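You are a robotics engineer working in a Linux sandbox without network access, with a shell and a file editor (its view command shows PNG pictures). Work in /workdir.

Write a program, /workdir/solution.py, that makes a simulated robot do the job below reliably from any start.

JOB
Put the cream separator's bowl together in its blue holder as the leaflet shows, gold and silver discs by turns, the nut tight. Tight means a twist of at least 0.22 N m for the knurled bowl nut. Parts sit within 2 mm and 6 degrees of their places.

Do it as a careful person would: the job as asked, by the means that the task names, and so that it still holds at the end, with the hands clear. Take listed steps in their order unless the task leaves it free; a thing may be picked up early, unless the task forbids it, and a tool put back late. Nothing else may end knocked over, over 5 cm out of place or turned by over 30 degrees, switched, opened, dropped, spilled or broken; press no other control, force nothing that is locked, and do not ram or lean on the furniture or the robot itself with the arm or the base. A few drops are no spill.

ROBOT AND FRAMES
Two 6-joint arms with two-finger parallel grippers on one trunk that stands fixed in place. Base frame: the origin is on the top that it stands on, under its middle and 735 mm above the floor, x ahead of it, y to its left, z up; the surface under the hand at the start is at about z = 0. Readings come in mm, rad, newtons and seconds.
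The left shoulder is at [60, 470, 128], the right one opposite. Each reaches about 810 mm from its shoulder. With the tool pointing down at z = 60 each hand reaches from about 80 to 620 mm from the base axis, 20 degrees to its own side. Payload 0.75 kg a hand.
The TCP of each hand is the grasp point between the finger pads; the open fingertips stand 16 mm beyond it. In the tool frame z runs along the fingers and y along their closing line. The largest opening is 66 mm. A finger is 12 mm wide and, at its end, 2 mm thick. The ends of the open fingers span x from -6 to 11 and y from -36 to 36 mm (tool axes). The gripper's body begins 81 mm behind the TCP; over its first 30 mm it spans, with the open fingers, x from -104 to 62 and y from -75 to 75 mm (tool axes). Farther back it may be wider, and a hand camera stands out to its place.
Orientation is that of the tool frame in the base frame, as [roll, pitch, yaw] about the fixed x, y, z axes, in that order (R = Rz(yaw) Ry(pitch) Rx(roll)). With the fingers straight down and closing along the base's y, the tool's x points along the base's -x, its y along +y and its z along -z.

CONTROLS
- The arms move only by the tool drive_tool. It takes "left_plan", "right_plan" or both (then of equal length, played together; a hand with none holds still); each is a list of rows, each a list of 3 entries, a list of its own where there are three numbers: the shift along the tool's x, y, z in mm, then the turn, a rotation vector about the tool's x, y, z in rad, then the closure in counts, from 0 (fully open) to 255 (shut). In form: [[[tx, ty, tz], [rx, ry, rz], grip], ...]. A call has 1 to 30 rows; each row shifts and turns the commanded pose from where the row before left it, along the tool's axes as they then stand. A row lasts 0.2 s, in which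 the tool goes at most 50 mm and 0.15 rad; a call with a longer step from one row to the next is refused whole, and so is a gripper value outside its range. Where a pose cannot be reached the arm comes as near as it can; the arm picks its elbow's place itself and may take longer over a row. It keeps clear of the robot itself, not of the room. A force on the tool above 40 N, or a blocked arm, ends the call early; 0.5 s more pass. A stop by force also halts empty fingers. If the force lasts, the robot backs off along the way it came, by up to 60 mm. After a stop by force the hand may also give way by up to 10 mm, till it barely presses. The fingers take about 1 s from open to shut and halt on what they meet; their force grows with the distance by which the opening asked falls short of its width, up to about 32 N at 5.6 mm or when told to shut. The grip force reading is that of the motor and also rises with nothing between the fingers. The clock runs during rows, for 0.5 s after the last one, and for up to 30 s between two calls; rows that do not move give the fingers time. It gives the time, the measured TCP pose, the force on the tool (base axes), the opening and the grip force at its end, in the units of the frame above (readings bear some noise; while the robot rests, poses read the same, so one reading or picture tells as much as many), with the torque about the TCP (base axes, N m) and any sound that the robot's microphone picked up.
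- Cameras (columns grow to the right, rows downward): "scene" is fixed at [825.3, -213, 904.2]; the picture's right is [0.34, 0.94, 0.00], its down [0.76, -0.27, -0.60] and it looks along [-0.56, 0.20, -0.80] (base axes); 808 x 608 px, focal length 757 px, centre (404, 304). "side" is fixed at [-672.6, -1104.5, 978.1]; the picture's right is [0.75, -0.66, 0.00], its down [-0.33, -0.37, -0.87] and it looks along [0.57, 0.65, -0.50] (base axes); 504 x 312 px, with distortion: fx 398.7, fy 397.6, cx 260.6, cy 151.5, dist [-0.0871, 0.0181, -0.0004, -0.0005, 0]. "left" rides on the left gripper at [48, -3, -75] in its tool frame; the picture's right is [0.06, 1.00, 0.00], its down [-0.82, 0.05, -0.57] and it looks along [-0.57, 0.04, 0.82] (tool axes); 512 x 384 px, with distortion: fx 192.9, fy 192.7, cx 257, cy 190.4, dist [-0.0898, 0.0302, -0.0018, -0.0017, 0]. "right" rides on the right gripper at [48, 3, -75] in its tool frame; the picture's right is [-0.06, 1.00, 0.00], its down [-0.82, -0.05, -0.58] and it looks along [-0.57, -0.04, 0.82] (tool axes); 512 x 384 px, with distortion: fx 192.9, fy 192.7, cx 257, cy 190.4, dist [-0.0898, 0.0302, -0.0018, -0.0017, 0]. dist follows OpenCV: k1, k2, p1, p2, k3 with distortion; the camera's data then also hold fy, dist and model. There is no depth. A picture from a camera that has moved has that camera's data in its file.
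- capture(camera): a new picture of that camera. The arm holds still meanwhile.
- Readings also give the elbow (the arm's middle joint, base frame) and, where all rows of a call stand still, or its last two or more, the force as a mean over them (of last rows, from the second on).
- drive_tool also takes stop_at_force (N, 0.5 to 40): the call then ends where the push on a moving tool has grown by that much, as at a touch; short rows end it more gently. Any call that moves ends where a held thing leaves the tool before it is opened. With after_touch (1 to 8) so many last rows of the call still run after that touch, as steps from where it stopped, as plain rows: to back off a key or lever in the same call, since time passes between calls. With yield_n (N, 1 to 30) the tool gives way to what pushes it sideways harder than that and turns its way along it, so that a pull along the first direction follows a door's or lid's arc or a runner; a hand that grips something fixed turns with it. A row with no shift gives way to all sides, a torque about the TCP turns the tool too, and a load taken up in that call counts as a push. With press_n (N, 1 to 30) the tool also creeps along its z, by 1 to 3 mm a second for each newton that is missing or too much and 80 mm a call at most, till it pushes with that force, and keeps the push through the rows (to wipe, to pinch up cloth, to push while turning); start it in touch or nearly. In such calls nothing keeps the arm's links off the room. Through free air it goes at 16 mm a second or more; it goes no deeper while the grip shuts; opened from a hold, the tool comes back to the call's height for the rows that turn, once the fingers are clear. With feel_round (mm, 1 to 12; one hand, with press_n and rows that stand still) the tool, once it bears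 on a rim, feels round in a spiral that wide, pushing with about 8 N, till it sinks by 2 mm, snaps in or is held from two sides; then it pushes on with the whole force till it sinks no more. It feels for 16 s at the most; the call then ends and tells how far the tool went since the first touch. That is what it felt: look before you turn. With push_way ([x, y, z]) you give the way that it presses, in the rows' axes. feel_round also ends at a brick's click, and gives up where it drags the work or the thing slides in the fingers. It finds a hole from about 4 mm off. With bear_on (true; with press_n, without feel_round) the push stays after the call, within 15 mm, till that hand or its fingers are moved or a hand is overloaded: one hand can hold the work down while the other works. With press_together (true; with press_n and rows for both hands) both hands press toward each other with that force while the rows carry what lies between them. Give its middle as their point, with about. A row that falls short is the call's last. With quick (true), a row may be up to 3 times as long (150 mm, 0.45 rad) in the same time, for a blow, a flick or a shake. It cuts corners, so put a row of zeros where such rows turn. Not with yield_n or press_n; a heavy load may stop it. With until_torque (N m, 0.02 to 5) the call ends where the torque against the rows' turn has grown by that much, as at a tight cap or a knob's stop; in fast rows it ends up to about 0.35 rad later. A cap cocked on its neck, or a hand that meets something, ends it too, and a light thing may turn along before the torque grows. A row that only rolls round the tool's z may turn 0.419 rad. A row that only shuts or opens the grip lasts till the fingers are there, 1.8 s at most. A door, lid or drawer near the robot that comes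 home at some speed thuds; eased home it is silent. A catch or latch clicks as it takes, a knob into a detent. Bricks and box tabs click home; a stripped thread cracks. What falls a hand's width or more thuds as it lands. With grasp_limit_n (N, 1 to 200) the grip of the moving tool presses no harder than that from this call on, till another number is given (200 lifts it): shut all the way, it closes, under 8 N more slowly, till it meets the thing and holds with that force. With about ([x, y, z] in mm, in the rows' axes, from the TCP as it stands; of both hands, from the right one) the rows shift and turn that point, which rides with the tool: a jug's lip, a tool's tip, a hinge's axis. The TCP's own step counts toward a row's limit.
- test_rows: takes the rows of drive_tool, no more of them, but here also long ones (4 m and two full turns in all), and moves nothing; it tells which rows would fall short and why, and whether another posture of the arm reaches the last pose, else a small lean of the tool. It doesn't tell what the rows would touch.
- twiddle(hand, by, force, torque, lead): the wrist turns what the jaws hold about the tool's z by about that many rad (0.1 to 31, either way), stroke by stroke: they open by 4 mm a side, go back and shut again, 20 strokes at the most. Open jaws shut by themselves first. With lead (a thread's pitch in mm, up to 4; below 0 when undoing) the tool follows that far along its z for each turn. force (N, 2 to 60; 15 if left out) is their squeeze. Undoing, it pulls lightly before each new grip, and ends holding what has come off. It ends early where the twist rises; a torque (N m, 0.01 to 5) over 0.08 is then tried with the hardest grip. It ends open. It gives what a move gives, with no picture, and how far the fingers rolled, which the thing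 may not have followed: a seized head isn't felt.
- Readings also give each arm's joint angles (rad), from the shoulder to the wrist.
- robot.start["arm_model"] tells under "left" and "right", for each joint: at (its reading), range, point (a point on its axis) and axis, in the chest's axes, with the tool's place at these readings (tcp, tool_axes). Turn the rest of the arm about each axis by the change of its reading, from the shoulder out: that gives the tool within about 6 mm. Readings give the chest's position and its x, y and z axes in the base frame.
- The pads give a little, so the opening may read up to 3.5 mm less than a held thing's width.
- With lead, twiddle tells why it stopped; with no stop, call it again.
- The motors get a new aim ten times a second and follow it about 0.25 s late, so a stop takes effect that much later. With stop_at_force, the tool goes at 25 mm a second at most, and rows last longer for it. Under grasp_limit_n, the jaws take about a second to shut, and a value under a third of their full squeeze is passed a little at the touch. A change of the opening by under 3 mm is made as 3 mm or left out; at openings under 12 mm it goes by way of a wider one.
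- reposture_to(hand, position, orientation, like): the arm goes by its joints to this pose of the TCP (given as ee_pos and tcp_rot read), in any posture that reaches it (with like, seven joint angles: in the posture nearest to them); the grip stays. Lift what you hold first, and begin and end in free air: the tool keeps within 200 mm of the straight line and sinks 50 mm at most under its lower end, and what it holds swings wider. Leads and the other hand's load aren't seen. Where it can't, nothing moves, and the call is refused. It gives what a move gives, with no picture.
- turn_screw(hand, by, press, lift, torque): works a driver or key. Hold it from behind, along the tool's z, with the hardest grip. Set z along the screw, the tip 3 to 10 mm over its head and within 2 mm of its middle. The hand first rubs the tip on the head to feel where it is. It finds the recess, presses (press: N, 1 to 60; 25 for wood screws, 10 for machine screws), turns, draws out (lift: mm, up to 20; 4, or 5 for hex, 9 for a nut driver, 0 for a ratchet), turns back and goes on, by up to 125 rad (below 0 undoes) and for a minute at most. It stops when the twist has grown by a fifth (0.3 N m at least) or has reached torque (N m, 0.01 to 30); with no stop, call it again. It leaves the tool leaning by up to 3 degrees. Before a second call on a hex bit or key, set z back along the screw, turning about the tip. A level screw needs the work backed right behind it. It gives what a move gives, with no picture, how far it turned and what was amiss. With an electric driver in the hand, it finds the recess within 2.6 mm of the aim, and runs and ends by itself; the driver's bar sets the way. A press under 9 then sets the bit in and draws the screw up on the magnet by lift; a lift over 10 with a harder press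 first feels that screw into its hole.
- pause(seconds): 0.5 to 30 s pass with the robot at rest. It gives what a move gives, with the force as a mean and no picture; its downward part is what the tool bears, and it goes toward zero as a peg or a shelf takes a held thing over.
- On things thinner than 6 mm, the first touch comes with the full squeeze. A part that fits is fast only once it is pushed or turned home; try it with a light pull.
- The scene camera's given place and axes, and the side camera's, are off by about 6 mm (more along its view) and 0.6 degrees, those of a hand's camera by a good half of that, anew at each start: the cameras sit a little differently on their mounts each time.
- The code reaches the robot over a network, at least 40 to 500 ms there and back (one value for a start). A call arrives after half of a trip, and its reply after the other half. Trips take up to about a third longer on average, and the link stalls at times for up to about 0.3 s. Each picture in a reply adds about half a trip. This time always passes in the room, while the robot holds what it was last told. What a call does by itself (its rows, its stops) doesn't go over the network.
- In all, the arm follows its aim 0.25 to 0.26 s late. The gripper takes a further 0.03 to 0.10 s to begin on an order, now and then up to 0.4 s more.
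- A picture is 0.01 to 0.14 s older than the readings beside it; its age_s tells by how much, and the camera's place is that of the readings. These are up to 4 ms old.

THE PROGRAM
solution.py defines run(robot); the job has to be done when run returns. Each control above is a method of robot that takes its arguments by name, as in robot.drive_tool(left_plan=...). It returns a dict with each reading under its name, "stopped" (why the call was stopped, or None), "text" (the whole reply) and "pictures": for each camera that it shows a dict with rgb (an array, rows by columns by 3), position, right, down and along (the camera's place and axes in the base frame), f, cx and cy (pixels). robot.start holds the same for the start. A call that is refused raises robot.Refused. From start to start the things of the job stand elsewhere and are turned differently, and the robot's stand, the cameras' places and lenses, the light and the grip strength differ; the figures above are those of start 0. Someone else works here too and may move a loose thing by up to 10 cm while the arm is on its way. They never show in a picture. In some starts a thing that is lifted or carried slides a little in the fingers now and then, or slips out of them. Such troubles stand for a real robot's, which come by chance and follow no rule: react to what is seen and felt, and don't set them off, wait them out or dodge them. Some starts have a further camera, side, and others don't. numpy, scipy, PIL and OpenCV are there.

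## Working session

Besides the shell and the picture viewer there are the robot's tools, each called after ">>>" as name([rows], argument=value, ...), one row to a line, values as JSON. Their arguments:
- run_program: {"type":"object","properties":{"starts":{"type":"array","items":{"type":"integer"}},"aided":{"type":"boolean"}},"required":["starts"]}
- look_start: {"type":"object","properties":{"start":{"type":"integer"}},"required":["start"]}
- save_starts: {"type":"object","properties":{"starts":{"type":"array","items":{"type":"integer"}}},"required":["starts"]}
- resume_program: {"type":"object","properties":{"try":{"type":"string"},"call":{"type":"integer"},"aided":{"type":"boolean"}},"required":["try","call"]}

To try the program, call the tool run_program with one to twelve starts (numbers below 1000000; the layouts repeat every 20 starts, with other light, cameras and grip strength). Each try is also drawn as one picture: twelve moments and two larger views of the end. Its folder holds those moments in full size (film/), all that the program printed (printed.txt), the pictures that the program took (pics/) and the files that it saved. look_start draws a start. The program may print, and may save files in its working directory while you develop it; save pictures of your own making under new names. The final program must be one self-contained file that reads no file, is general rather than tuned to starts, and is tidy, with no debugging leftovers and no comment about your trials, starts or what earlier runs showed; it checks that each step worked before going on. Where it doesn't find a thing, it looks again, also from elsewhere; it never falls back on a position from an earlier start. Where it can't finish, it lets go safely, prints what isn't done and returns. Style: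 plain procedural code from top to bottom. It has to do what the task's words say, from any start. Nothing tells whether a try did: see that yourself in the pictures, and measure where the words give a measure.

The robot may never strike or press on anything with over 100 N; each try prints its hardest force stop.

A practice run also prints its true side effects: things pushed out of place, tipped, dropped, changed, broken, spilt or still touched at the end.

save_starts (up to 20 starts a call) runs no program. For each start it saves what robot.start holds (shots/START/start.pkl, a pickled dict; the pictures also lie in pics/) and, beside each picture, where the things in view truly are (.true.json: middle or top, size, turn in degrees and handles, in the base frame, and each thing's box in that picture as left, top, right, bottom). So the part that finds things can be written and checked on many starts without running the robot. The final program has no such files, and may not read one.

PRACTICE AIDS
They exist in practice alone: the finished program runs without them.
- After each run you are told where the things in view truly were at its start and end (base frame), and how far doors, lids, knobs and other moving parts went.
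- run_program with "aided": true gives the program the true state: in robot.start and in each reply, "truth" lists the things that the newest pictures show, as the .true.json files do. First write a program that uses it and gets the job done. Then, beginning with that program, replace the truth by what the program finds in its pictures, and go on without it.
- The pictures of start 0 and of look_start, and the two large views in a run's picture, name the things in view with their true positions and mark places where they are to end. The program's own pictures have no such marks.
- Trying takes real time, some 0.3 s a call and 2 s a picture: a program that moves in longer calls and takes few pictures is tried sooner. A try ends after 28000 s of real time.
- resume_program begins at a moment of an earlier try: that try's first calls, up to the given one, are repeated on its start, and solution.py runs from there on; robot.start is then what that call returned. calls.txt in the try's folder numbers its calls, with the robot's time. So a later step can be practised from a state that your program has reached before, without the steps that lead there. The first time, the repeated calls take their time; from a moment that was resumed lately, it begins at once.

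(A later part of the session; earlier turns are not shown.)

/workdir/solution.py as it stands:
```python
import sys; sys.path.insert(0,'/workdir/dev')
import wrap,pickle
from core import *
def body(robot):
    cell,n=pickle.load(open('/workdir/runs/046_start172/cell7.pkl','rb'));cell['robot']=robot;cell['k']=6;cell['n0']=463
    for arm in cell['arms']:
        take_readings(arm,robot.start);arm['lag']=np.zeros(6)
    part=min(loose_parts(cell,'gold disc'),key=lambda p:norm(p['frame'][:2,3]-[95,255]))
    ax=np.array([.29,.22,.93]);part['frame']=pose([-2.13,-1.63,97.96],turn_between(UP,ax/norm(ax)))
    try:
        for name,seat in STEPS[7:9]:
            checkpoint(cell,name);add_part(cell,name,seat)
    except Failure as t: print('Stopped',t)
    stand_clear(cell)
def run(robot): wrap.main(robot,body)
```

```bash
cd /workdir; python3 dev/final.py; cp solution.py dev/solution_049.py; grep -nE "note\(|truth|pickle|open\(|checkpoint|\.log" solution.py; cat dev/parts/b_vision.py
```

```text
unused ['run'] twice set()
locate_fingers undefined set() idle {'eye', 'frame'} shadows set()
find_camera undefined set() idle {'eye', 'frame'} shadows set()
1905 lines; long: []
448:    tones = 0.5 * pic["rgb"].astype(np.float32) + 45 * np.log(pic["rgb"].astype(np.float32) + 30)
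992:                logs.append(np.log(sample(pic["rgb"], pixels[clear]) + 10.0))
1013:def in_the_open(places, things):
1029:    places = places[in_the_open(places, things) & (norm(places - pic["pose"][:3, 3], axis=1) < 440)]
1110:        places = places[in_the_open(places, things)]

# ---------------------------------------------------------------- edges of the models

def radius_of(kind):
    return max(radius for radius, _ in PROFILES[kind])


def height_of(kind):
    return max(height for _, height in PROFILES[kind])


def line(a, b, spacing):
    a, b = np.asarray(a, float), np.asarray(b, float)
    count = max(1, round(norm(b - a) / spacing))
    along = (np.arange(count)[:, None] + 0.5) / count
    return np.hstack([a + along * (b - a), np.tile((b - a) / norm(b - a), (count, 1))])


def circle(radius, height):
    count = int(np.clip(3 * radius, 24, 64))
    cos, sin = np.cos(np.arange(count) * 2 * np.pi / count), np.sin(np.arange(count) * 2 * np.pi / count)
    return np.c_[radius * cos, radius * sin, np.full(count, height), -sin, cos, np.zeros(count)]


def rectangle(half_x, half_y, height, spacing):
    corners = [(half_x, half_y, height), (-half_x, half_y, height), (-half_x, -half_y, height),
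               (half_x, -half_y, height)]
    return np.vstack([line(corners[k - 1], corners[k], spacing) for k in range(4)])


def carry_edges(frame, edges):
    """Edges are rows of a point and the direction of the edge there."""
    return np.hstack([carry(frame, edges[:, :3]), edges[:, 3:] @ frame[:3, :3].T])


def block_hides(block, points, eye):
    corner = np.array(block) - 0.05
    way = eye - points + 1e-9
    low, high = (corner * [-1, -1, 0] - points) / way, (corner - points) / way
    enter, leave = np.minimum(low, high).max(1), np.maximum(low, high).min(1)
    return (leave > enter) & (leave > 0) & (enter < 1)


def part_hides(kind, frame, points, eye):
    profile = PROFILES[kind]
    points, eye = carry(inv(frame), points), carry(inv(frame), eye)
    length = norm(eye - points, axis=1)
    way = (eye - points) / length[:, None]
    hidden = np.zeros(len(points), bool)
    for (r0, z0), (r1, z1) in zip(profile, profile[1:] + profile[:1]):
        if z0 == z1:
            t = (z0 - points[:, 2]) / (way[:, 2] + 1e-12)
            radius = norm(points[:, :2] + t[:, None] * way[:, :2], axis=1)
            hidden |= (t > 0.3) & (t < length) & (radius > min(r0, r1)) & (radius < max(r0, r1))
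        elif r0 or r1:
            slope = (r1 - r0) / (z1 - z0)
            radius, widening = r0 + slope * (points[:, 2] - z0), slope * way[:, 2]
            a = (way[:, :2] ** 2).sum(1) - widening ** 2 + 1e-12
            b = (points[:, :2] * way[:, :2]).sum(1) - radius * widening
            square = b * b - a * ((points[:, :2] ** 2).sum(1) - radius ** 2)
            for sign in (-1, 1):
                t = (sign * np.sqrt(np.maximum(square, 0)) - b) / a
                z = points[:, 2] + t * way[:, 2]
                hidden |= (square > 0) & (t > 0.3) & (t < length) & (z > min(z0, z1)) & (z < max(z0, z1))
    return hidden


def part_edges(kind, frame, eye):
    """The circles and outlines of a part that an eye sees, in the part's own frame."""
    profile = PROFILES[kind]
    x, y, z = carry(inv(frame), eye)
    edges = [circle(*profile[k]) for k in CREASES[kind] + (UNDERSIDE_CREASES.get(kind, ()) if z < 0 else ())]
    for (r0, z0), (r1, z1) in zip(profile, profile[1:]):
        cos = (r0 + (r1 - r0) * (z - z0) / (z1 - z0)) / max(np.hypot(x, y), 1e-6) if z1 - z0 > 4 else 1
        if abs(cos) < 1:
            for angle in np.arctan2(y, x) + np.arccos(cos) * np.array([-1, 1]):
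                out = np.array([np.cos(angle), np.sin(angle), 0])
                edges.append(line(r0 * out + z0 * UP, r1 * out + z1 * UP, 2.5))
    edges = np.vstack(edges)
    return edges[~part_hides(kind, np.eye(4), edges[:, :3], np.array([x, y, z]))]


def unhidden(edges, frame, eye, things):
    """Leaves out the edges that lie behind the holder, a peg or one of the things."""
    points = carry(frame, edges[:, :3])
    hidden = np.zeros(len(points), bool)
    for block in HOLDER_BLOCKS:
        hidden |= block_hides(block, points, eye)
    rays = (points - eye) / norm(points - eye, axis=1)[:, None]
    for kind, place in things + [("peg", pose([x, y, 0])) for x, y in PEGS]:
        radius, height = radius_of(kind), height_of(kind)
        near = norm(np.cross(carry(place, height / 2 * UP) - eye, rays), axis=1) < np.hypot(radius, height / 2)
        if near.any():
            hidden[near] |= part_hides(kind, place, points[near], eye)
    return edges[~hidden]


def board_edges(eye, things):
    edges = [rectangle(*outline, 3.0) for outline in HOLDER_OUTLINES]
    edges.append(rectangle(*BOARD_HALF, BOARD_TOP, 8.0) + np.r_[BOARD_MIDDLE, 0, 0, 0, 0])
    return unhidden(np.vstack(edges), np.eye(4), eye, things)


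def finger_points(points, width, side):
    return (points + [0, width / 2, 0]) * [1, side, 1]


def finger_edges(width):
    edges = []
    for side in (-1, 1):
        a, b, c, d = finger_points(FINGER, width, side)
        edges += [line(0.85 * a + 0.15 * b, 0.15 * a + 0.85 * b, 0.9), line(0.97 * b + 0.03 * c, c, 2.0),
                  line(0.94 * a + 0.06 * d, d, 1.8)]
    return np.vstack(edges)


# ---------------------------------------------------------------- fitting models to pictures

def project(pic, points):
    depth = np.maximum(points[..., 2], 1.0)
    x, y = np.clip(points[..., 0] / depth, -4, 4), np.clip(points[..., 1] / depth, -4, 4)
    k1, k2, p1, p2, k3 = map(float, pic.get("dist", np.zeros(5)))
    r2 = x * x + y * y
    scale = 1 + r2 * (k1 + r2 * (k2 + r2 * k3))
    return np.stack([pic["f"] * (x * scale + 2 * p1 * x * y + p2 * (r2 + 2 * x * x)) + pic["cx"],
                     pic.get("fy", pic["f"]) * (y * scale + p1 * (r2 + 2 * y * y) + 2 * p2 * x * y) + pic["cy"]], -1)


def on_plane(pic, pixels, height):
    """Where the rays through these pixels meet a level plane."""
    lens = np.array([[pic["f"], 0, pic["cx"]], [0, pic.get("fy", pic["f"]), pic["cy"]], [0, 0, 1]])
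    flat = cv2.undistortPoints(np.array(pixels, float).reshape(-1, 1, 2), lens,
                               np.array(pic.get("dist", np.zeros(5)), float)).reshape(-1, 2)
    rays = np.c_[flat, np.ones(len(flat))] @ pic["pose"][:3, :3].T
    eye = pic["pose"][:3, 3]
    return eye + rays * ((height - eye[2]) / np.minimum(rays[:, 2:], -1e-3))


def in_picture(pic, points, directions):
    """Pixels and edge normals of points in the camera's frame, and whether each can be seen."""
    pixels = project(pic, points)
    along = project(pic, points + 0.1 * directions) - pixels
    along /= norm(along, axis=-1, keepdims=True) + 1e-12
    rows, columns = pic["clear"].shape
    clear = pic["clear"][np.clip(pixels[..., 1] + 0.5, 0, rows - 1).astype(int),
                         np.clip(pixels[..., 0] + 0.5, 0, columns - 1).astype(int)]
    return pixels, np.stack([-along[..., 1], along[..., 0]], -1), clear & (points[..., 2] > 10)


def prepare(pic, frame, outlines=()):
    """A picture with its camera's pose, ready for fitting; outlines are pixels to be left out."""
    covered = np.zeros(pic["rgb"].shape[:2], np.uint8)
    for outline in outlines:
        cv2.fillPoly(covered, [np.clip(outline, -4000, 4000).round().astype(np.int32)], 1)
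    covered[[0, -1]] = covered[:, [0, -1]] = 1
    tones = 0.5 * pic["rgb"].astype(np.float32) + 45 * np.log(pic["rgb"].astype(np.float32) + 30)
    return dict(pic, pose=frame, clear=cv2.dilate(covered, np.ones((7, 7), np.uint8)) == 0,
                tones=cv2.GaussianBlur(tones, (0, 0), 0.7), maps={})


def red_only(pic):
    """The picture with no edges but those of red things."""
    red, green, blue = np.moveaxis(pic["rgb"].astype(np.float32), 2, 0)
    redness = cv2.GaussianBlur(np.maximum(0.9 * red - np.maximum(green, blue), 0), (0, 0), 0.7)
    return dict(pic, tones=np.dstack([redness, 0 * red, 0 * red]), maps={})


def sample(image, pixels):
    table = pixels.reshape(len(pixels), -1, 2).astype(np.float32)
    values = cv2.remap(image, table[..., 0], table[..., 1], cv2.INTER_CUBIC, borderMode=cv2.BORDER_REPLICATE)
    return values.reshape(pixels.shape[:-1] + (3,))


def edge_maps(pic, blur):
    """How clearly each pixel lies on an edge, in hundredths, for each of eight directions of the normal."""
    if blur not in pic["maps"]:
        smooth = cv2.GaussianBlur(pic["tones"], (0, 0), 0.8)
        gx, gy = cv2.Sobel(smooth, cv2.CV_32F, 1, 0) / 8, cv2.Sobel(smooth, cv2.CV_32F, 0, 1) / 8
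        normals = np.float32([(np.cos(k * np.pi / 8), np.sin(k * np.pi / 8)) for k in range(8)])
        slope = [norm(gx * cos + gy * sin, axis=2) for cos, sin in normals]
        maps = (cv2.GaussianBlur(np.clip((slope[k] - slope[k - 4]) / 7, -0.6, 1), (0, 0), blur) for k in range(8))
        pic["maps"][blur] = np.stack([np.round(100 * one).astype(np.int8) for one in maps])
    return pic["maps"][blur]


def shifted(frame, shifts):
    frames = np.tile(frame, (len(shifts), 1, 1))
    frames[:, :3, 3] += shifts
    return frames


def scan(pic, edges, frames, blur):
    """For each of these poses of the edges: their summed match with the picture, and how many are in view."""
    maps, edges = edge_maps(pic, blur), edges.astype(np.float32)
    totals, counts = [], []
    for chunk in np.array_split(frames, 1 + len(frames) * len(edges) // 30000):
        chunk = (inv(pic["pose"]) @ chunk).astype(np.float32)
        axes = chunk[:, :3, :3].transpose(0, 2, 1)
        pixels, normals, clear = in_picture(pic, edges[:, :3] @ axes + chunk[:, None, :3, 3], edges[:, 3:] @ axes)
        sector = np.round(np.arctan2(normals[..., 1], normals[..., 0]) * 8 / np.pi).astype(int) % 8
        cell = np.where(clear[..., None], pixels + 0.5, 0).astype(int)
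        totals.append((maps[sector, cell[..., 1], cell[..., 0]] * clear).sum(1) / 100)
        counts.append(clear.sum(1))
    return np.concatenate(totals), np.concatenate(counts)


def nearest_edges(pic, pixels, normals, reach):
    """How far along each normal the picture has an edge, and how clear that edge is."""
    steps = np.arange(-reach - 1, reach + 1.01, 0.5)
    rays = pixels[:, None] + steps[:, None] * normals[:, None]
    tones = sum(sample(pic["tones"], rays + side * normals[:, None, ::-1] * [1, -1]) for side in (-1, 0, 1)) / 3
    slope, steps = norm(tones[:, 2:] - tones[:, :-2], axis=2), steps[1:-1]
    peak = (slope[:, 1:-1] >= slope[:, :-2]) & (slope[:, 1:-1] > slope[:, 2:])
    merit = peak * np.minimum(slope[:, 1:-1], 20) * np.exp(-(steps[1:-1] / reach) ** 2)
    best, rows = merit.argmax(1) + 1, np.arange(len(pixels))
    before, top, after = slope[rows, best - 1], slope[rows, best], slope[rows, best + 1]
    offset = steps[best] + np.clip(0.25 * (before - after) / np.minimum(before - 2 * top + after, -1e-6), -0.5, 0.5)
    return offset, np.clip((top - 3) / 8, 0, 1) * peak.any(1)


def fit(pics, edges_seen, placed, start, reaches=(4, 3, 2, 2, 1.5, 1.5)):
    """Fits the pose placed(u) of a model to pictures; u is expected to be about 0 +- 1.

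    Gives u, the information that the pictures hold about it, the share of the model's edges in view
    that were found, and their number.
    """
    u = np.array(start, float)
    for reach in reaches:
        frame, rows, offsets, trust = placed(u), [], [], []
        for pic in pics:
            edges = edges_seen(frame, pic["pose"][:3, 3])
            view = inv(pic["pose"])
            pixels, normals, clear = in_picture(pic, *np.hsplit(carry_edges(view @ frame, edges), 2))
            if clear.any():
                points, normals = edges[clear, :3], normals[clear]
                offset, clarity = nearest_edges(pic, pixels[clear], normals, reach)
                rows.append(slopes(lambda v: (project(pic, carry(view @ placed(v), points)) * normals).sum(1), u)[1])
                offsets.append(offset)
                trust.append(clarity)
        if not rows:
            return u, np.zeros((len(u), len(u))), 0.0, 0
        rows, offsets, trust, step = np.vstack(rows), np.concatenate(offsets), np.concatenate(trust), 0 * u
        for _ in range(5):
            weights = trust / (1 + ((offsets - rows @ step) / (0.25 * reach)) ** 2) / (0.5 * reach) ** 2
            information = rows.T @ (weights[:, None] * rows)
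            step = np.linalg.solve(information + np.eye(len(u)), rows.T @ (weights * offsets) - u)
        u = u + step
    return u, information, np.mean(trust * (np.abs(offsets - rows @ step) < 0.8)), len(offsets)


def grid(*axes):
    return np.stack(np.meshgrid(*axes, indexing="ij"), -1).reshape(-1, len(axes))


def span(half, step):
    count = int(half / step)
    return step * np.arange(-count, count + 1)


# ---------------------------------------------------------------- calibration

def locate_fingers(arm, pics):
    """Finds where the hand camera sits relative to the fingers, which it has in view."""
    pics = [prepare(pic, np.eye(4)) for pic in pics]
    edges, spread = finger_edges(arm["width"]), ARM_SPREAD[12:]
    shifts = grid(span(8, 1), span(8, 1), span(14, 2))
    best = shifts[np.argmax(sum(scan(pic, edges, shifted(inv(arm["mount"]), -shifts), 1.0)[0] for pic in pics))]
    u, _, support, _ = fit(pics, lambda frame, eye: edges, lambda v: inv(arm["mount"] @ twist(v * spread)),
                           np.r_[best, 0, 0, 0] / spread)
    if support < 0.6:
        raise Trouble(f"the {arm['name']} fingers were not found in their camera")
    arm["lens"] = arm["mount"] @ twist(u * spread)


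def calibrate(arm):
    """Fits the arm's errors to all the camera poses that were measured on the board."""
    errors = arm["errors"]
    for _ in range(3 if len(arm["sights"]) < 6 else 1):
        information, pull = np.eye(len(errors)), -errors
        for q, camera, root in arm["sights"]:
            miss, rows = slopes(lambda e: root @ twist_of(inv(camera) @ camera_at(arm, q, e)), errors)
            weight = 1 / (1 + miss @ miss / 30)
            information, pull = information + weight * rows.T @ rows, pull - weight * rows.T @ miss
        errors = errors + np.linalg.solve(information, pull)
    arm["errors"], arm["doubt"] = errors, inv(information)


def find_camera(arm, pic, things):
    """The camera's pose by the board and the holder, and its weights. None if they do not show well."""
    guess = pic["pose"]
    _, rows = slopes(lambda e: twist_of(inv(guess) @ camera_at(arm, arm["q"], e)), arm["errors"])
    root = np.linalg.cholesky(rows @ arm["doubt"] @ rows.T + np.diag(2 * SIGHT_SPREAD) ** 2)
    edges = board_edges(guess[:3, 3], things)

    def placed(u):
        return guess @ inv(twist(root @ u)) @ inv(guess)

    starts, reaches = [np.zeros(6)], (3, 2, 1.5, 1.5)
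    if norm(root[:3]) + 200 * norm(root[3:]) > 4:
        steps = span(1.5 * norm(root[:3]) + 10, 3)
        shifts = grid(steps, steps, [0.0])
        tries = []
        for u in np.random.default_rng(0).normal(size=(24, 6)):
            totals, counts = scan(pic, edges[::4], shifted(placed(u), shifts), 2.0)
            scores = totals / (counts + 20)
            moved = pose(shifts[scores.argmax()]) @ placed(u)
            tries.append((scores.max(), np.linalg.solve(root, twist_of(inv(guess) @ inv(moved) @ guess))))
        starts = [u for _, u in sorted(tries, key=lambda t: -t[0])[:4]]
        reaches = (8, 6, 4, 3, 2, 2, 1.5, 1.5)
    u, information, support, count = max((fit([pic], lambda frame, eye: edges, placed, u, reaches) for u in starts),
                                         key=lambda result: result[2])
    if support < 0.5 or count < 60:
        return None
    scatter = root @ inv(information / 4 + 1e-3 * np.eye(6)) @ root.T + np.diag(SIGHT_SPREAD) ** 2
    return guess @ twist(root @ u), np.linalg.cholesky(inv(scatter)).T
```

>>> run_program(starts=[180,181,182,183,184,185,186,187,188,189])

```text
start 180: the program ran to its end; ended at 1355 s after 777 calls; force stops 0; side effects: none; picture: runs/049_start180/film.png
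truly, at the start (base frame, mm): bowl spindle middle [464.0, -147.0, 64.0], turned 66.0 degrees; sealing ring middle [415.0, -260.0, 22.0], turned -90.0 degrees; milk distributor middle [353.0, -391.0, 39.0], turned -34.0 degrees; pipped disc middle [340.0, 270.0, 32.0], turned -90.0 degrees; plain disc middle [250.0, 185.0, 32.0], turned -90.0 degrees; pipped disc middle [250.0, 355.0, 32.0], turned -90.0 degrees; plain disc middle [340.0, 185.0, 32.0], turned -90.0 degrees; pipped disc middle [430.0, 270.0, 32.0], turned -90.0 degrees; plain disc middle [340.0, 355.0, 32.0], turned -90.0 degrees; pipped disc middle [430.0, 185.0, 32.0], turned -90.0 degrees; plain disc middle [250.0, 270.0, 32.0], turned -90.0 degrees; necked top disc middle [430.0, 355.0, 39.0], turned -90.0 degrees; bowl hood middle [261.0, -390.0, 46.0], turned 38.0 degrees; knurled bowl nut middle [285.0, -295.0, 18.0], turned -90.0 degrees; separator bowl holder middle [335.0, 15.0, 24.0], turned -90.0 degrees; separator parts board middle [345.0, 15.0, 20.0], turned -90.0 degrees
truly, at the end (base frame, mm): bowl spindle middle [335.0, 15.0, 83.0], turned 88.0 degrees; sealing ring middle [335.0, 16.0, 49.0], turned -123.0 degrees; milk distributor middle [336.0, 15.0, 83.0], turned 13.0 degrees; pipped disc middle [336.0, 15.0, 73.0], turned -117.0 degrees; plain disc middle [336.0, 15.0, 77.0], turned -97.0 degrees; pipped disc middle [336.0, 15.0, 91.0], turned -118.0 degrees; plain disc middle [335.0, 15.0, 68.0], turned -107.0 degrees; pipped disc middle [335.0, 15.0, 82.0], turned -116.0 degrees; plain disc middle [335.0, 16.0, 95.0], turned -130.0 degrees; pipped disc middle [335.0, 15.0, 64.0], turned -103.0 degrees; plain disc middle [336.0, 15.0, 86.0], turned -107.0 degrees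; necked top disc middle [335.0, 15.0, 107.0], turned -140.0 degrees; bowl hood middle [334.0, 14.0, 89.0], turned 69.0 degrees; knurled bowl nut middle [335.0, 15.0, 135.0], turned -114.0 degrees; separator parts board middle [345.0, 15.0, 20.0], turned -90.0 degrees; separator bowl holder middle [335.0, 15.0, 24.0], turned -90.0 degrees
The bowl is together, and its nut has taken 0.38 N m.

start 181: the program ran to its end; ended at 1261 s after 792 calls; force stops 0; side effects: none; picture: runs/049_start181/film.png
truly, at the start (base frame, mm): bowl spindle middle [457.0, 82.0, 64.0], turned 57.0 degrees; sealing ring middle [415.0, -210.0, 22.0], turned -90.0 degrees; milk distributor middle [367.0, -374.0, 39.0], turned -142.0 degrees; pipped disc middle [340.0, 320.0, 32.0], turned -90.0 degrees; plain disc middle [250.0, 235.0, 32.0], turned -90.0 degrees; pipped disc middle [250.0, 405.0, 32.0], turned -90.0 degrees; plain disc middle [340.0, 235.0, 32.0], turned -90.0 degrees; pipped disc middle [430.0, 320.0, 32.0], turned -90.0 degrees; plain disc middle [340.0, 405.0, 32.0], turned -90.0 degrees; pipped disc middle [430.0, 235.0, 32.0], turned -90.0 degrees; plain disc middle [250.0, 320.0, 32.0], turned -90.0 degrees; necked top disc middle [430.0, 405.0, 39.0], turned -90.0 degrees; bowl hood middle [239.0, -124.0, 46.0], turned -179.0 degrees; knurled bowl nut middle [263.0, -201.0, 18.0], turned 132.0 degrees; separator bowl holder middle [335.0, 65.0, 24.0], turned -90.0 degrees; separator parts board middle [345.0, 65.0, 20.0], turned -90.0 degrees
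truly, at the end (base frame, mm): bowl spindle middle [335.0, 65.0, 83.0], turned 88.0 degrees; sealing ring middle [335.0, 65.0, 49.0], turned -118.0 degrees; milk distributor middle [335.0, 65.0, 83.0], turned -134.0 degrees; pipped disc middle [335.0, 64.0, 73.0], turned -116.0 degrees; plain disc middle [335.0, 64.0, 77.0], turned -93.0 degrees; pipped disc middle [335.0, 64.0, 91.0], turned -125.0 degrees; plain disc middle [335.0, 64.0, 68.0], turned -101.0 degrees; pipped disc middle [335.0, 64.0, 82.0], turned -128.0 degrees; plain disc middle [335.0, 64.0, 95.0], turned -132.0 degrees; pipped disc middle [335.0, 64.0, 64.0], turned -134.0 degrees; plain disc middle [335.0, 64.0, 86.0], turned -115.0 degrees; necked top disc middle [335.0, 65.0, 107.0], turned -130.0 degrees; bowl hood middle [335.0, 64.0, 89.0], turned -159.0 degrees; knurled bowl nut middle [335.0, 65.0, 135.0], turned 31.0 degrees; separator bowl holder middle [335.0, 65.0, 24.0], turned -90.0 degrees; separator parts board middle [345.0, 65.0, 20.0], turned -90.0 degrees
Trying again: the spindle is not where it was.
The bowl is together, and its nut has taken 0.35 N m.

start 182: the program ran to its end; ended at 1590 s after 904 calls; force stops 0; side effects: none; picture: runs/049_start182/film.png
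truly, at the start (base frame, mm): bowl spindle middle [360.0, -206.0, 64.0], turned 96.0 degrees; sealing ring middle [415.0, -360.0, 22.0], turned -90.0 degrees; milk distributor middle [481.0, -519.0, 39.0], turned 5.0 degrees; pipped disc middle [340.0, 170.0, 32.0], turned -90.0 degrees; plain disc middle [250.0, 85.0, 32.0], turned -90.0 degrees; pipped disc middle [250.0, 255.0, 32.0], turned -90.0 degrees; plain disc middle [340.0, 85.0, 32.0], turned -90.0 degrees; pipped disc middle [430.0, 170.0, 32.0], turned -90.0 degrees; plain disc middle [340.0, 255.0, 32.0], turned -90.0 degrees; pipped disc middle [430.0, 85.0, 32.0], turned -90.0 degrees; plain disc middle [250.0, 170.0, 32.0], turned -90.0 degrees; necked top disc middle [430.0, 255.0, 39.0], turned -90.0 degrees; bowl hood middle [234.0, -229.0, 46.0], turned -34.0 degrees; knurled bowl nut middle [269.0, -353.0, 18.0], turned 145.0 degrees; separator bowl holder middle [335.0, -85.0, 24.0], turned -90.0 degrees; separator parts board middle [345.0, -85.0, 20.0], turned -90.0 degrees
truly, at the end (base frame, mm): bowl spindle middle [335.0, -85.0, 83.0], turned 88.0 degrees; sealing ring middle [335.0, -85.0, 49.0], turned -130.0 degrees; milk distributor middle [334.0, -85.0, 83.0], turned 69.0 degrees; pipped disc middle [335.0, -85.0, 73.0], turned -74.0 degrees; plain disc middle [335.0, -85.0, 77.0], turned -108.0 degrees; pipped disc middle [334.0, -85.0, 91.0], turned -81.0 degrees; plain disc middle [334.0, -84.0, 68.0], turned -107.0 degrees; pipped disc middle [334.0, -85.0, 82.0], turned -85.0 degrees; plain disc middle [334.0, -85.0, 95.0], turned 33.0 degrees; pipped disc middle [334.0, -84.0, 64.0], turned -111.0 degrees; plain disc middle [334.0, -85.0, 86.0], turned -64.0 degrees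; necked top disc middle [335.0, -85.0, 107.0], turned -100.0 degrees; bowl hood middle [334.0, -85.0, 89.0], turned -41.0 degrees; knurled bowl nut middle [335.0, -85.0, 135.0], turned 9.0 degrees; separator bowl holder middle [335.0, -85.0, 24.0], turned -90.0 degrees; separator parts board middle [345.0, -85.0, 20.0], turned -90.0 degrees
Trying again: the silver disc is not where it was.
Trying again: the silver disc is not in the hand.
The bowl is together, and its nut has taken 0.37 N m.

start 183: the program ran to its end; ended at 1670 s after 834 calls; force stops 0; side effects: none; picture: runs/049_start183/film.png
truly, at the start (base frame, mm): bowl spindle middle [459.0, -94.0, 64.0], turned -40.0 degrees; sealing ring middle [415.0, -310.0, 22.0], turned -90.0 degrees; milk distributor middle [307.0, -433.0, 39.0], turned 68.0 degrees; pipped disc middle [340.0, 220.0, 32.0], turned -90.0 degrees; plain disc middle [250.0, 135.0, 32.0], turned -90.0 degrees; pipped disc middle [250.0, 305.0, 32.0], turned -90.0 degrees; plain disc middle [340.0, 135.0, 32.0], turned -90.0 degrees; pipped disc middle [430.0, 220.0, 32.0], turned -90.0 degrees; plain disc middle [340.0, 305.0, 32.0], turned -90.0 degrees; pipped disc middle [430.0, 135.0, 32.0], turned -90.0 degrees; plain disc middle [250.0, 220.0, 32.0], turned -90.0 degrees; necked top disc middle [430.0, 305.0, 39.0], turned -90.0 degrees; bowl hood middle [222.0, -207.0, 46.0], turned -67.0 degrees; knurled bowl nut middle [292.0, -302.0, 18.0], turned 45.0 degrees; separator bowl holder middle [335.0, -35.0, 24.0], turned -90.0 degrees; separator parts board middle [345.0, -35.0, 20.0], turned -90.0 degrees
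truly, at the end (base frame, mm): bowl spindle middle [335.0, -35.0, 83.0], turned -2.0 degrees; sealing ring middle [335.0, -35.0, 49.0], turned -129.0 degrees; milk distributor middle [335.0, -35.0, 83.0], turned 110.0 degrees; pipped disc middle [336.0, -35.0, 73.0], turned -107.0 degrees; plain disc middle [336.0, -35.0, 95.0], turned -98.0 degrees; pipped disc middle [336.0, -35.0, 91.0], turned -109.0 degrees; plain disc middle [335.0, -34.0, 68.0], turned -106.0 degrees; pipped disc middle [336.0, -35.0, 82.0], turned -106.0 degrees; plain disc middle [336.0, -35.0, 86.0], turned -119.0 degrees; pipped disc middle [336.0, -34.0, 64.0], turned -107.0 degrees; plain disc middle [336.0, -35.0, 77.0], turned -98.0 degrees; necked top disc middle [336.0, -35.0, 107.0], turned -130.0 degrees; bowl hood middle [336.0, -35.0, 89.0], turned -71.0 degrees; knurled bowl nut middle [335.0, -35.0, 135.0], turned -63.0 degrees; separator bowl holder middle [335.0, -35.0, 24.0], turned -90.0 degrees; separator parts board middle [345.0, -35.0, 20.0], turned -90.0 degrees
Trying again: the silver disc is not where it was.
The bowl is together, and its nut has taken 0.41 N m.

start 184: the program ran to its end; ended at 1198 s after 756 calls; force stops 0; side effects: none; picture: runs/049_start184/film.png
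truly, at the start (base frame, mm): bowl spindle middle [327.0, -188.0, 64.0], turned -75.0 degrees; sealing ring middle [415.0, -260.0, 22.0], turned -90.0 degrees; milk distributor middle [489.0, -384.0, 39.0], turned -140.0 degrees; pipped disc middle [340.0, 270.0, 32.0], turned -90.0 degrees; plain disc middle [250.0, 185.0, 32.0], turned -90.0 degrees; pipped disc middle [250.0, 355.0, 32.0], turned -90.0 degrees; plain disc middle [340.0, 185.0, 32.0], turned -90.0 degrees; pipped disc middle [430.0, 270.0, 32.0], turned -90.0 degrees; plain disc middle [340.0, 355.0, 32.0], turned -90.0 degrees; pipped disc middle [430.0, 185.0, 32.0], turned -90.0 degrees; plain disc middle [250.0, 270.0, 32.0], turned -90.0 degrees; necked top disc middle [430.0, 355.0, 39.0], turned -90.0 degrees; bowl hood middle [198.0, -115.0, 46.0], turned -165.0 degrees; knurled bowl nut middle [285.0, -295.0, 18.0], turned -90.0 degrees; separator bowl holder middle [335.0, 15.0, 24.0], turned -90.0 degrees; separator parts board middle [345.0, 15.0, 20.0], turned -90.0 degrees
truly, at the end (base frame, mm): bowl spindle middle [335.0, 15.0, 83.0], turned -92.0 degrees; sealing ring middle [336.0, 14.0, 49.0], turned -124.0 degrees; milk distributor middle [335.0, 15.0, 83.0], turned -90.0 degrees; pipped disc middle [334.0, 15.0, 73.0], turned -117.0 degrees; plain disc middle [335.0, 14.0, 77.0], turned -94.0 degrees; pipped disc middle [335.0, 14.0, 91.0], turned -117.0 degrees; plain disc middle [335.0, 15.0, 68.0], turned -104.0 degrees; pipped disc middle [335.0, 15.0, 82.0], turned -111.0 degrees; plain disc middle [335.0, 14.0, 95.0], turned -128.0 degrees; pipped disc middle [336.0, 14.0, 64.0], turned -114.0 degrees; plain disc middle [335.0, 15.0, 86.0], turned -105.0 degrees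; necked top disc middle [335.0, 14.0, 107.0], turned -128.0 degrees; bowl hood middle [336.0, 14.0, 89.0], turned -180.0 degrees; knurled bowl nut middle [335.0, 15.0, 135.0], turned -123.0 degrees; separator parts board middle [345.0, 15.0, 20.0], turned -90.0 degrees; separator bowl holder middle [335.0, 15.0, 24.0], turned -90.0 degrees
The bowl is together, and its nut has taken 0.36 N m.

start 185: the program ran to its end; ended at 1388 s after 757 calls; force stops 0; side effects: none; picture: runs/049_start185/film.png
truly, at the start (base frame, mm): bowl spindle middle [461.0, -156.0, 64.0], turned 102.0 degrees; sealing ring middle [415.0, -360.0, 22.0], turned -90.0 degrees; milk distributor middle [455.0, -437.0, 39.0], turned 125.0 degrees; pipped disc middle [340.0, 170.0, 32.0], turned -90.0 degrees; plain disc middle [250.0, 85.0, 32.0], turned -90.0 degrees; pipped disc middle [250.0, 255.0, 32.0], turned -90.0 degrees; plain disc middle [340.0, 85.0, 32.0], turned -90.0 degrees; pipped disc middle [430.0, 170.0, 32.0], turned -90.0 degrees; plain disc middle [340.0, 255.0, 32.0], turned -90.0 degrees; pipped disc middle [430.0, 85.0, 32.0], turned -90.0 degrees; plain disc middle [250.0, 170.0, 32.0], turned -90.0 degrees; necked top disc middle [430.0, 255.0, 39.0], turned -90.0 degrees; bowl hood middle [293.0, -238.0, 46.0], turned -56.0 degrees; knurled bowl nut middle [272.0, -420.0, 18.0], turned -143.0 degrees; separator bowl holder middle [335.0, -85.0, 24.0], turned -90.0 degrees; separator parts board middle [345.0, -85.0, 20.0], turned -90.0 degrees
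truly, at the end (base frame, mm): bowl spindle middle [335.0, -85.0, 83.0], turned 88.0 degrees; sealing ring middle [335.0, -85.0, 49.0], turned -133.0 degrees; milk distributor middle [334.0, -85.0, 83.0], turned 179.0 degrees; pipped disc middle [335.0, -85.0, 73.0], turned -81.0 degrees; plain disc middle [335.0, -86.0, 77.0], turned -106.0 degrees; pipped disc middle [335.0, -86.0, 91.0], turned -146.0 degrees; plain disc middle [335.0, -86.0, 68.0], turned -103.0 degrees; pipped disc middle [335.0, -85.0, 82.0], turned -85.0 degrees; plain disc middle [335.0, -85.0, 95.0], turned -158.0 degrees; pipped disc middle [335.0, -85.0, 64.0], turned -110.0 degrees; plain disc middle [335.0, -86.0, 86.0], turned -59.0 degrees; necked top disc middle [335.0, -86.0, 107.0], turned -158.0 degrees; bowl hood middle [336.0, -85.0, 89.0], turned -53.0 degrees; knurled bowl nut middle [335.0, -85.0, 135.0], turned 127.0 degrees; separator bowl holder middle [335.0, -85.0, 24.0], turned -90.0 degrees; separator parts board middle [345.0, -85.0, 20.0], turned -90.0 degrees
The bowl is together, and its nut has taken 0.39 N m.

start 186: the program ran to its end; ended at 1433 s after 802 calls; force stops 0; side effects: none; picture: runs/049_start186/film.png
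truly, at the start (base frame, mm): bowl spindle middle [452.0, -60.0, 64.0], turned 40.0 degrees; sealing ring middle [415.0, -260.0, 22.0], turned -90.0 degrees; milk distributor middle [510.0, -370.0, 36.0], turned -65.0 degrees; pipped disc middle [340.0, 270.0, 32.0], turned -90.0 degrees; plain disc middle [250.0, 185.0, 32.0], turned -90.0 degrees; pipped disc middle [250.0, 355.0, 32.0], turned -90.0 degrees; plain disc middle [340.0, 185.0, 32.0], turned -90.0 degrees; pipped disc middle [430.0, 270.0, 32.0], turned -90.0 degrees; plain disc middle [340.0, 355.0, 32.0], turned -90.0 degrees; pipped disc middle [430.0, 185.0, 32.0], turned -90.0 degrees; plain disc middle [250.0, 270.0, 32.0], turned -90.0 degrees; necked top disc middle [430.0, 355.0, 39.0], turned -90.0 degrees; bowl hood middle [276.0, -241.0, 46.0], turned 12.0 degrees; knurled bowl nut middle [302.0, -327.0, 18.0], turned -46.0 degrees; separator bowl holder middle [335.0, 15.0, 24.0], turned -90.0 degrees; separator parts board middle [345.0, 15.0, 20.0], turned -90.0 degrees
truly, at the end (base frame, mm): bowl spindle middle [335.0, 15.0, 83.0], turned 87.0 degrees; sealing ring middle [335.0, 15.0, 49.0], turned -125.0 degrees; pipped disc middle [335.0, 15.0, 73.0], turned -121.0 degrees; plain disc middle [335.0, 14.0, 77.0], turned -100.0 degrees; pipped disc middle [335.0, 14.0, 91.0], turned -122.0 degrees; plain disc middle [335.0, 15.0, 68.0], turned -111.0 degrees; pipped disc middle [335.0, 15.0, 82.0], turned -120.0 degrees; plain disc middle [335.0, 15.0, 95.0], turned -136.0 degrees; pipped disc middle [335.0, 15.0, 64.0], turned -122.0 degrees; plain disc middle [335.0, 14.0, 86.0], turned -111.0 degrees; necked top disc middle [334.0, 15.0, 107.0], turned -139.0 degrees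; bowl hood middle [334.0, 15.0, 89.0], turned 15.0 degrees; knurled bowl nut middle [335.0, 15.0, 135.0], turned 161.0 degrees; separator parts board middle [345.0, 15.0, 20.0], turned -90.0 degrees; separator bowl holder middle [335.0, 15.0, 24.0], turned -90.0 degrees
Trying again: the nut is not on its seat.
The bowl is together, and its nut has taken 0.38 N m.

start 187: the program ran to its end; ended at 1341 s after 774 calls; force stops 0; side effects: none; picture: runs/049_start187/film.png
truly, at the start (base frame, mm): bowl spindle middle [415.0, -255.0, 64.0], turned -90.0 degrees; sealing ring middle [415.0, -360.0, 22.0], turned -90.0 degrees; milk distributor middle [317.0, -309.0, 39.0], turned 142.0 degrees; pipped disc middle [340.0, 170.0, 32.0], turned -90.0 degrees; plain disc middle [250.0, 85.0, 32.0], turned -90.0 degrees; pipped disc middle [250.0, 255.0, 32.0], turned -90.0 degrees; plain disc middle [340.0, 85.0, 32.0], turned -90.0 degrees; pipped disc middle [430.0, 170.0, 32.0], turned -90.0 degrees; plain disc middle [340.0, 255.0, 32.0], turned -90.0 degrees; pipped disc middle [430.0, 85.0, 32.0], turned -90.0 degrees; plain disc middle [250.0, 170.0, 32.0], turned -90.0 degrees; necked top disc middle [430.0, 255.0, 39.0], turned -90.0 degrees; bowl hood middle [175.0, -241.0, 43.0], turned -26.0 degrees; knurled bowl nut middle [289.0, -430.0, 18.0], turned -64.0 degrees; separator bowl holder middle [335.0, -85.0, 24.0], turned -90.0 degrees; separator parts board middle [345.0, -85.0, 20.0], turned -90.0 degrees
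truly, at the end (base frame, mm): bowl spindle middle [335.0, -85.0, 83.0], turned -92.0 degrees; sealing ring middle [336.0, -85.0, 49.0], turned -134.0 degrees; milk distributor middle [334.0, -85.0, 83.0], turned 155.0 degrees; pipped disc middle [334.0, -85.0, 73.0], turned -96.0 degrees; plain disc middle [334.0, -85.0, 77.0], turned -110.0 degrees; pipped disc middle [334.0, -85.0, 91.0], turned -145.0 degrees; plain disc middle [334.0, -85.0, 68.0], turned -113.0 degrees; pipped disc middle [334.0, -85.0, 82.0], turned -157.0 degrees; plain disc middle [334.0, -85.0, 95.0], turned -157.0 degrees; pipped disc middle [334.0, -85.0, 64.0], turned -114.0 degrees; plain disc middle [334.0, -85.0, 86.0], turned -68.0 degrees; necked top disc middle [334.0, -85.0, 107.0], turned -157.0 degrees; bowl hood middle [334.0, -85.0, 89.0], turned -41.0 degrees; knurled bowl nut middle [335.0, -85.0, 135.0], turned 165.0 degrees; separator bowl holder middle [335.0, -85.0, 24.0], turned -90.0 degrees; separator parts board middle [345.0, -85.0, 20.0], turned -90.0 degrees
The bowl is together, and its nut has taken 0.37 N m.

start 188: the program ran to its end; ended at 1320 s after 771 calls; force stops 0; side effects: none; picture: runs/049_start188/film.png
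truly, at the start (base frame, mm): bowl spindle middle [458.0, -167.0, 64.0], turned -158.0 degrees; sealing ring middle [415.0, -260.0, 22.0], turned -90.0 degrees; milk distributor middle [332.0, -368.0, 39.0], turned 51.0 degrees; pipped disc middle [340.0, 270.0, 32.0], turned -90.0 degrees; plain disc middle [250.0, 185.0, 32.0], turned -90.0 degrees; pipped disc middle [250.0, 355.0, 32.0], turned -90.0 degrees; plain disc middle [340.0, 185.0, 32.0], turned -90.0 degrees; pipped disc middle [430.0, 270.0, 32.0], turned -90.0 degrees; plain disc middle [340.0, 355.0, 32.0], turned -90.0 degrees; pipped disc middle [430.0, 185.0, 32.0], turned -90.0 degrees; plain disc middle [250.0, 270.0, 32.0], turned -90.0 degrees; necked top disc middle [430.0, 355.0, 39.0], turned -90.0 degrees; bowl hood middle [285.0, -220.0, 46.0], turned 18.0 degrees; knurled bowl nut middle [285.0, -295.0, 18.0], turned -90.0 degrees; separator bowl holder middle [335.0, 15.0, 24.0], turned -90.0 degrees; separator parts board middle [345.0, 15.0, 20.0], turned -90.0 degrees
truly, at the end (base frame, mm): bowl spindle middle [335.0, 15.0, 83.0], turned -93.0 degrees; sealing ring middle [335.0, 14.0, 49.0], turned -122.0 degrees; milk distributor middle [335.0, 15.0, 83.0], turned 83.0 degrees; pipped disc middle [335.0, 15.0, 73.0], turned -123.0 degrees; plain disc middle [336.0, 15.0, 77.0], turned -101.0 degrees; pipped disc middle [335.0, 15.0, 91.0], turned -120.0 degrees; plain disc middle [335.0, 15.0, 68.0], turned -111.0 degrees; pipped disc middle [335.0, 14.0, 82.0], turned -120.0 degrees; plain disc middle [334.0, 14.0, 95.0], turned -130.0 degrees; pipped disc middle [336.0, 15.0, 64.0], turned -120.0 degrees; plain disc middle [334.0, 15.0, 86.0], turned -108.0 degrees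; necked top disc middle [334.0, 15.0, 107.0], turned -127.0 degrees; bowl hood middle [335.0, 15.0, 89.0], turned 30.0 degrees; knurled bowl nut middle [335.0, 15.0, 135.0], turned -128.0 degrees; separator parts board middle [345.0, 15.0, 20.0], turned -90.0 degrees; separator bowl holder middle [335.0, 15.0, 24.0], turned -90.0 degrees
Trying again: the distributor is not where it was.
The bowl is together, and its nut has taken 0.35 N m.

start 189: the program ran to its end; ended at 1807 s after 945 calls; force stops 0; side effects: none; picture: runs/049_start189/film.png
truly, at the start (base frame, mm): bowl spindle middle [441.0, -112.0, 64.0], turned -79.0 degrees; sealing ring middle [415.0, -360.0, 22.0], turned -90.0 degrees; milk distributor middle [319.0, -394.0, 39.0], turned 75.0 degrees; pipped disc middle [340.0, 170.0, 32.0], turned -90.0 degrees; plain disc middle [250.0, 85.0, 32.0], turned -90.0 degrees; pipped disc middle [250.0, 255.0, 32.0], turned -90.0 degrees; plain disc middle [340.0, 85.0, 32.0], turned -90.0 degrees; pipped disc middle [430.0, 170.0, 32.0], turned -90.0 degrees; plain disc middle [340.0, 255.0, 32.0], turned -90.0 degrees; pipped disc middle [430.0, 85.0, 32.0], turned -90.0 degrees; plain disc middle [250.0, 170.0, 32.0], turned -90.0 degrees; necked top disc middle [430.0, 255.0, 39.0], turned -90.0 degrees; bowl hood middle [207.0, -210.0, 46.0], turned 31.0 degrees; knurled bowl nut middle [220.0, -295.0, 18.0], turned 74.0 degrees; separator bowl holder middle [335.0, -85.0, 24.0], turned -90.0 degrees; separator parts board middle [345.0, -85.0, 20.0], turned -90.0 degrees
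truly, at the end (base frame, mm): bowl spindle middle [335.0, -85.0, 83.0], turned -92.0 degrees; sealing ring middle [335.0, -85.0, 49.0], turned -131.0 degrees; milk distributor middle [335.0, -85.0, 83.0], turned 114.0 degrees; pipped disc middle [335.0, -85.0, 73.0], turned -85.0 degrees; plain disc middle [335.0, -85.0, 77.0], turned -109.0 degrees; pipped disc middle [335.0, -85.0, 91.0], turned -79.0 degrees; plain disc middle [335.0, -84.0, 68.0], turned -112.0 degrees; pipped disc middle [335.0, -85.0, 82.0], turned -160.0 degrees; plain disc middle [335.0, -85.0, 95.0], turned -12.0 degrees; pipped disc middle [335.0, -84.0, 64.0], turned -113.0 degrees; plain disc middle [335.0, -85.0, 86.0], turned -109.0 degrees; necked top disc middle [335.0, -85.0, 107.0], turned -96.0 degrees; bowl hood middle [334.0, -86.0, 89.0], turned 21.0 degrees; knurled bowl nut middle [335.0, -85.0, 135.0], turned -38.0 degrees; separator bowl holder middle [335.0, -85.0, 24.0], turned -90.0 degrees; separator parts board middle [345.0, -85.0, 20.0], turned -90.0 degrees
Trying again: the silver disc is not in the hand.
The bowl is together, and its nut has taken 0.34 N m.
```

View /workdir/runs/049_start186/film.png

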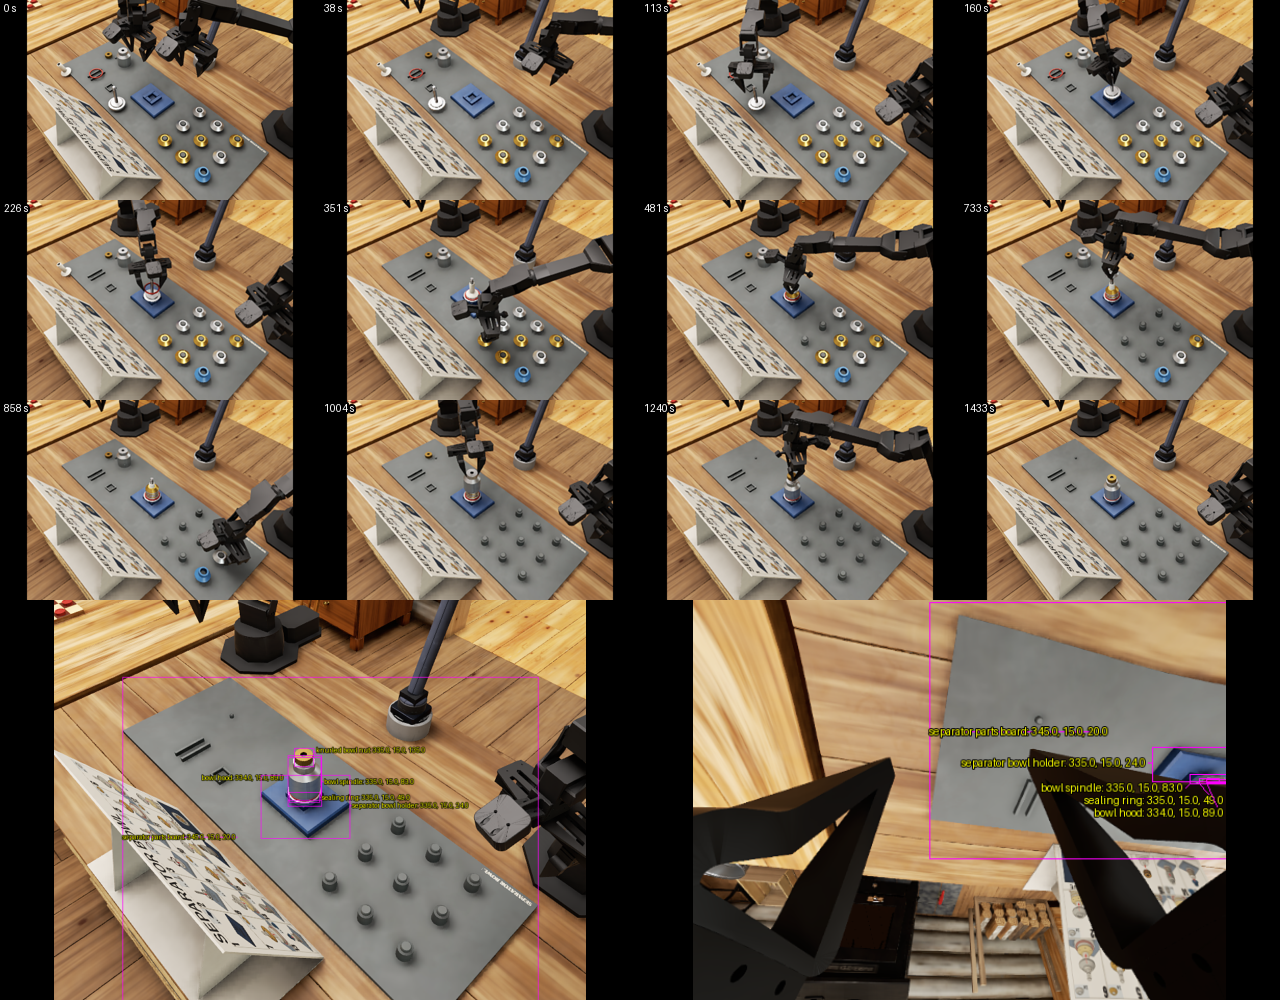

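```bash
cd /workdir; ls runs/049_start186/film; ls runs/049_start186/pics | tail -5; for s in 180 181 182 183 184 185 186 187 188 189; do echo "== $s"; cat runs/049_start$s/printed.txt; grep -ciE "thud|crack" runs/049_start$s/calls.txt; done; tail -5 runs/049_start186/calls.txt | cut -c1-300
```

```text
00_0s.png
01_38s.png
02_113s.png
03_160s.png
04_226s.png
05_351s.png
06_481s.png
07_733s.png
08_858s.png
09_1004s.png
10_1240s.png
11_1433s.png
838_left.png
844_left.json
844_left.png
861_left.json
861_left.png
== 180
The bowl is together, and its nut has taken 0.38 N m.
0
== 181
Trying again: the spindle is not where it was.
The bowl is together, and its nut has taken 0.35 N m.
0
== 182
Trying again: the silver disc is not where it was.
Trying again: the silver disc is not in the hand.
The bowl is together, and its nut has taken 0.37 N m.
0
== 183
Trying again: the silver disc is not where it was.
The bowl is together, and its nut has taken 0.41 N m.
0
== 184
The bowl is together, and its nut has taken 0.36 N m.
0
== 185
The bowl is together, and its nut has taken 0.39 N m.
0
== 186
Trying again: the nut is not on its seat.
The bowl is together, and its nut has taken 0.38 N m.
0
== 187
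The bowl is together, and its nut has taken 0.37 N m.
0
== 188
Trying again: the distributor is not where it was.
The bowl is together, and its nut has taken 0.35 N m.
0
== 189
Trying again: the silver disc is not in the hand.
The bowl is together, and its nut has taken 0.34 N m.
0
798 1424.5 s drive_tool
799 1426.6 s drive_tool
800 1428.9 s drive_tool
801 1429.2 s capture
802 1433.0 s drive_tool
```

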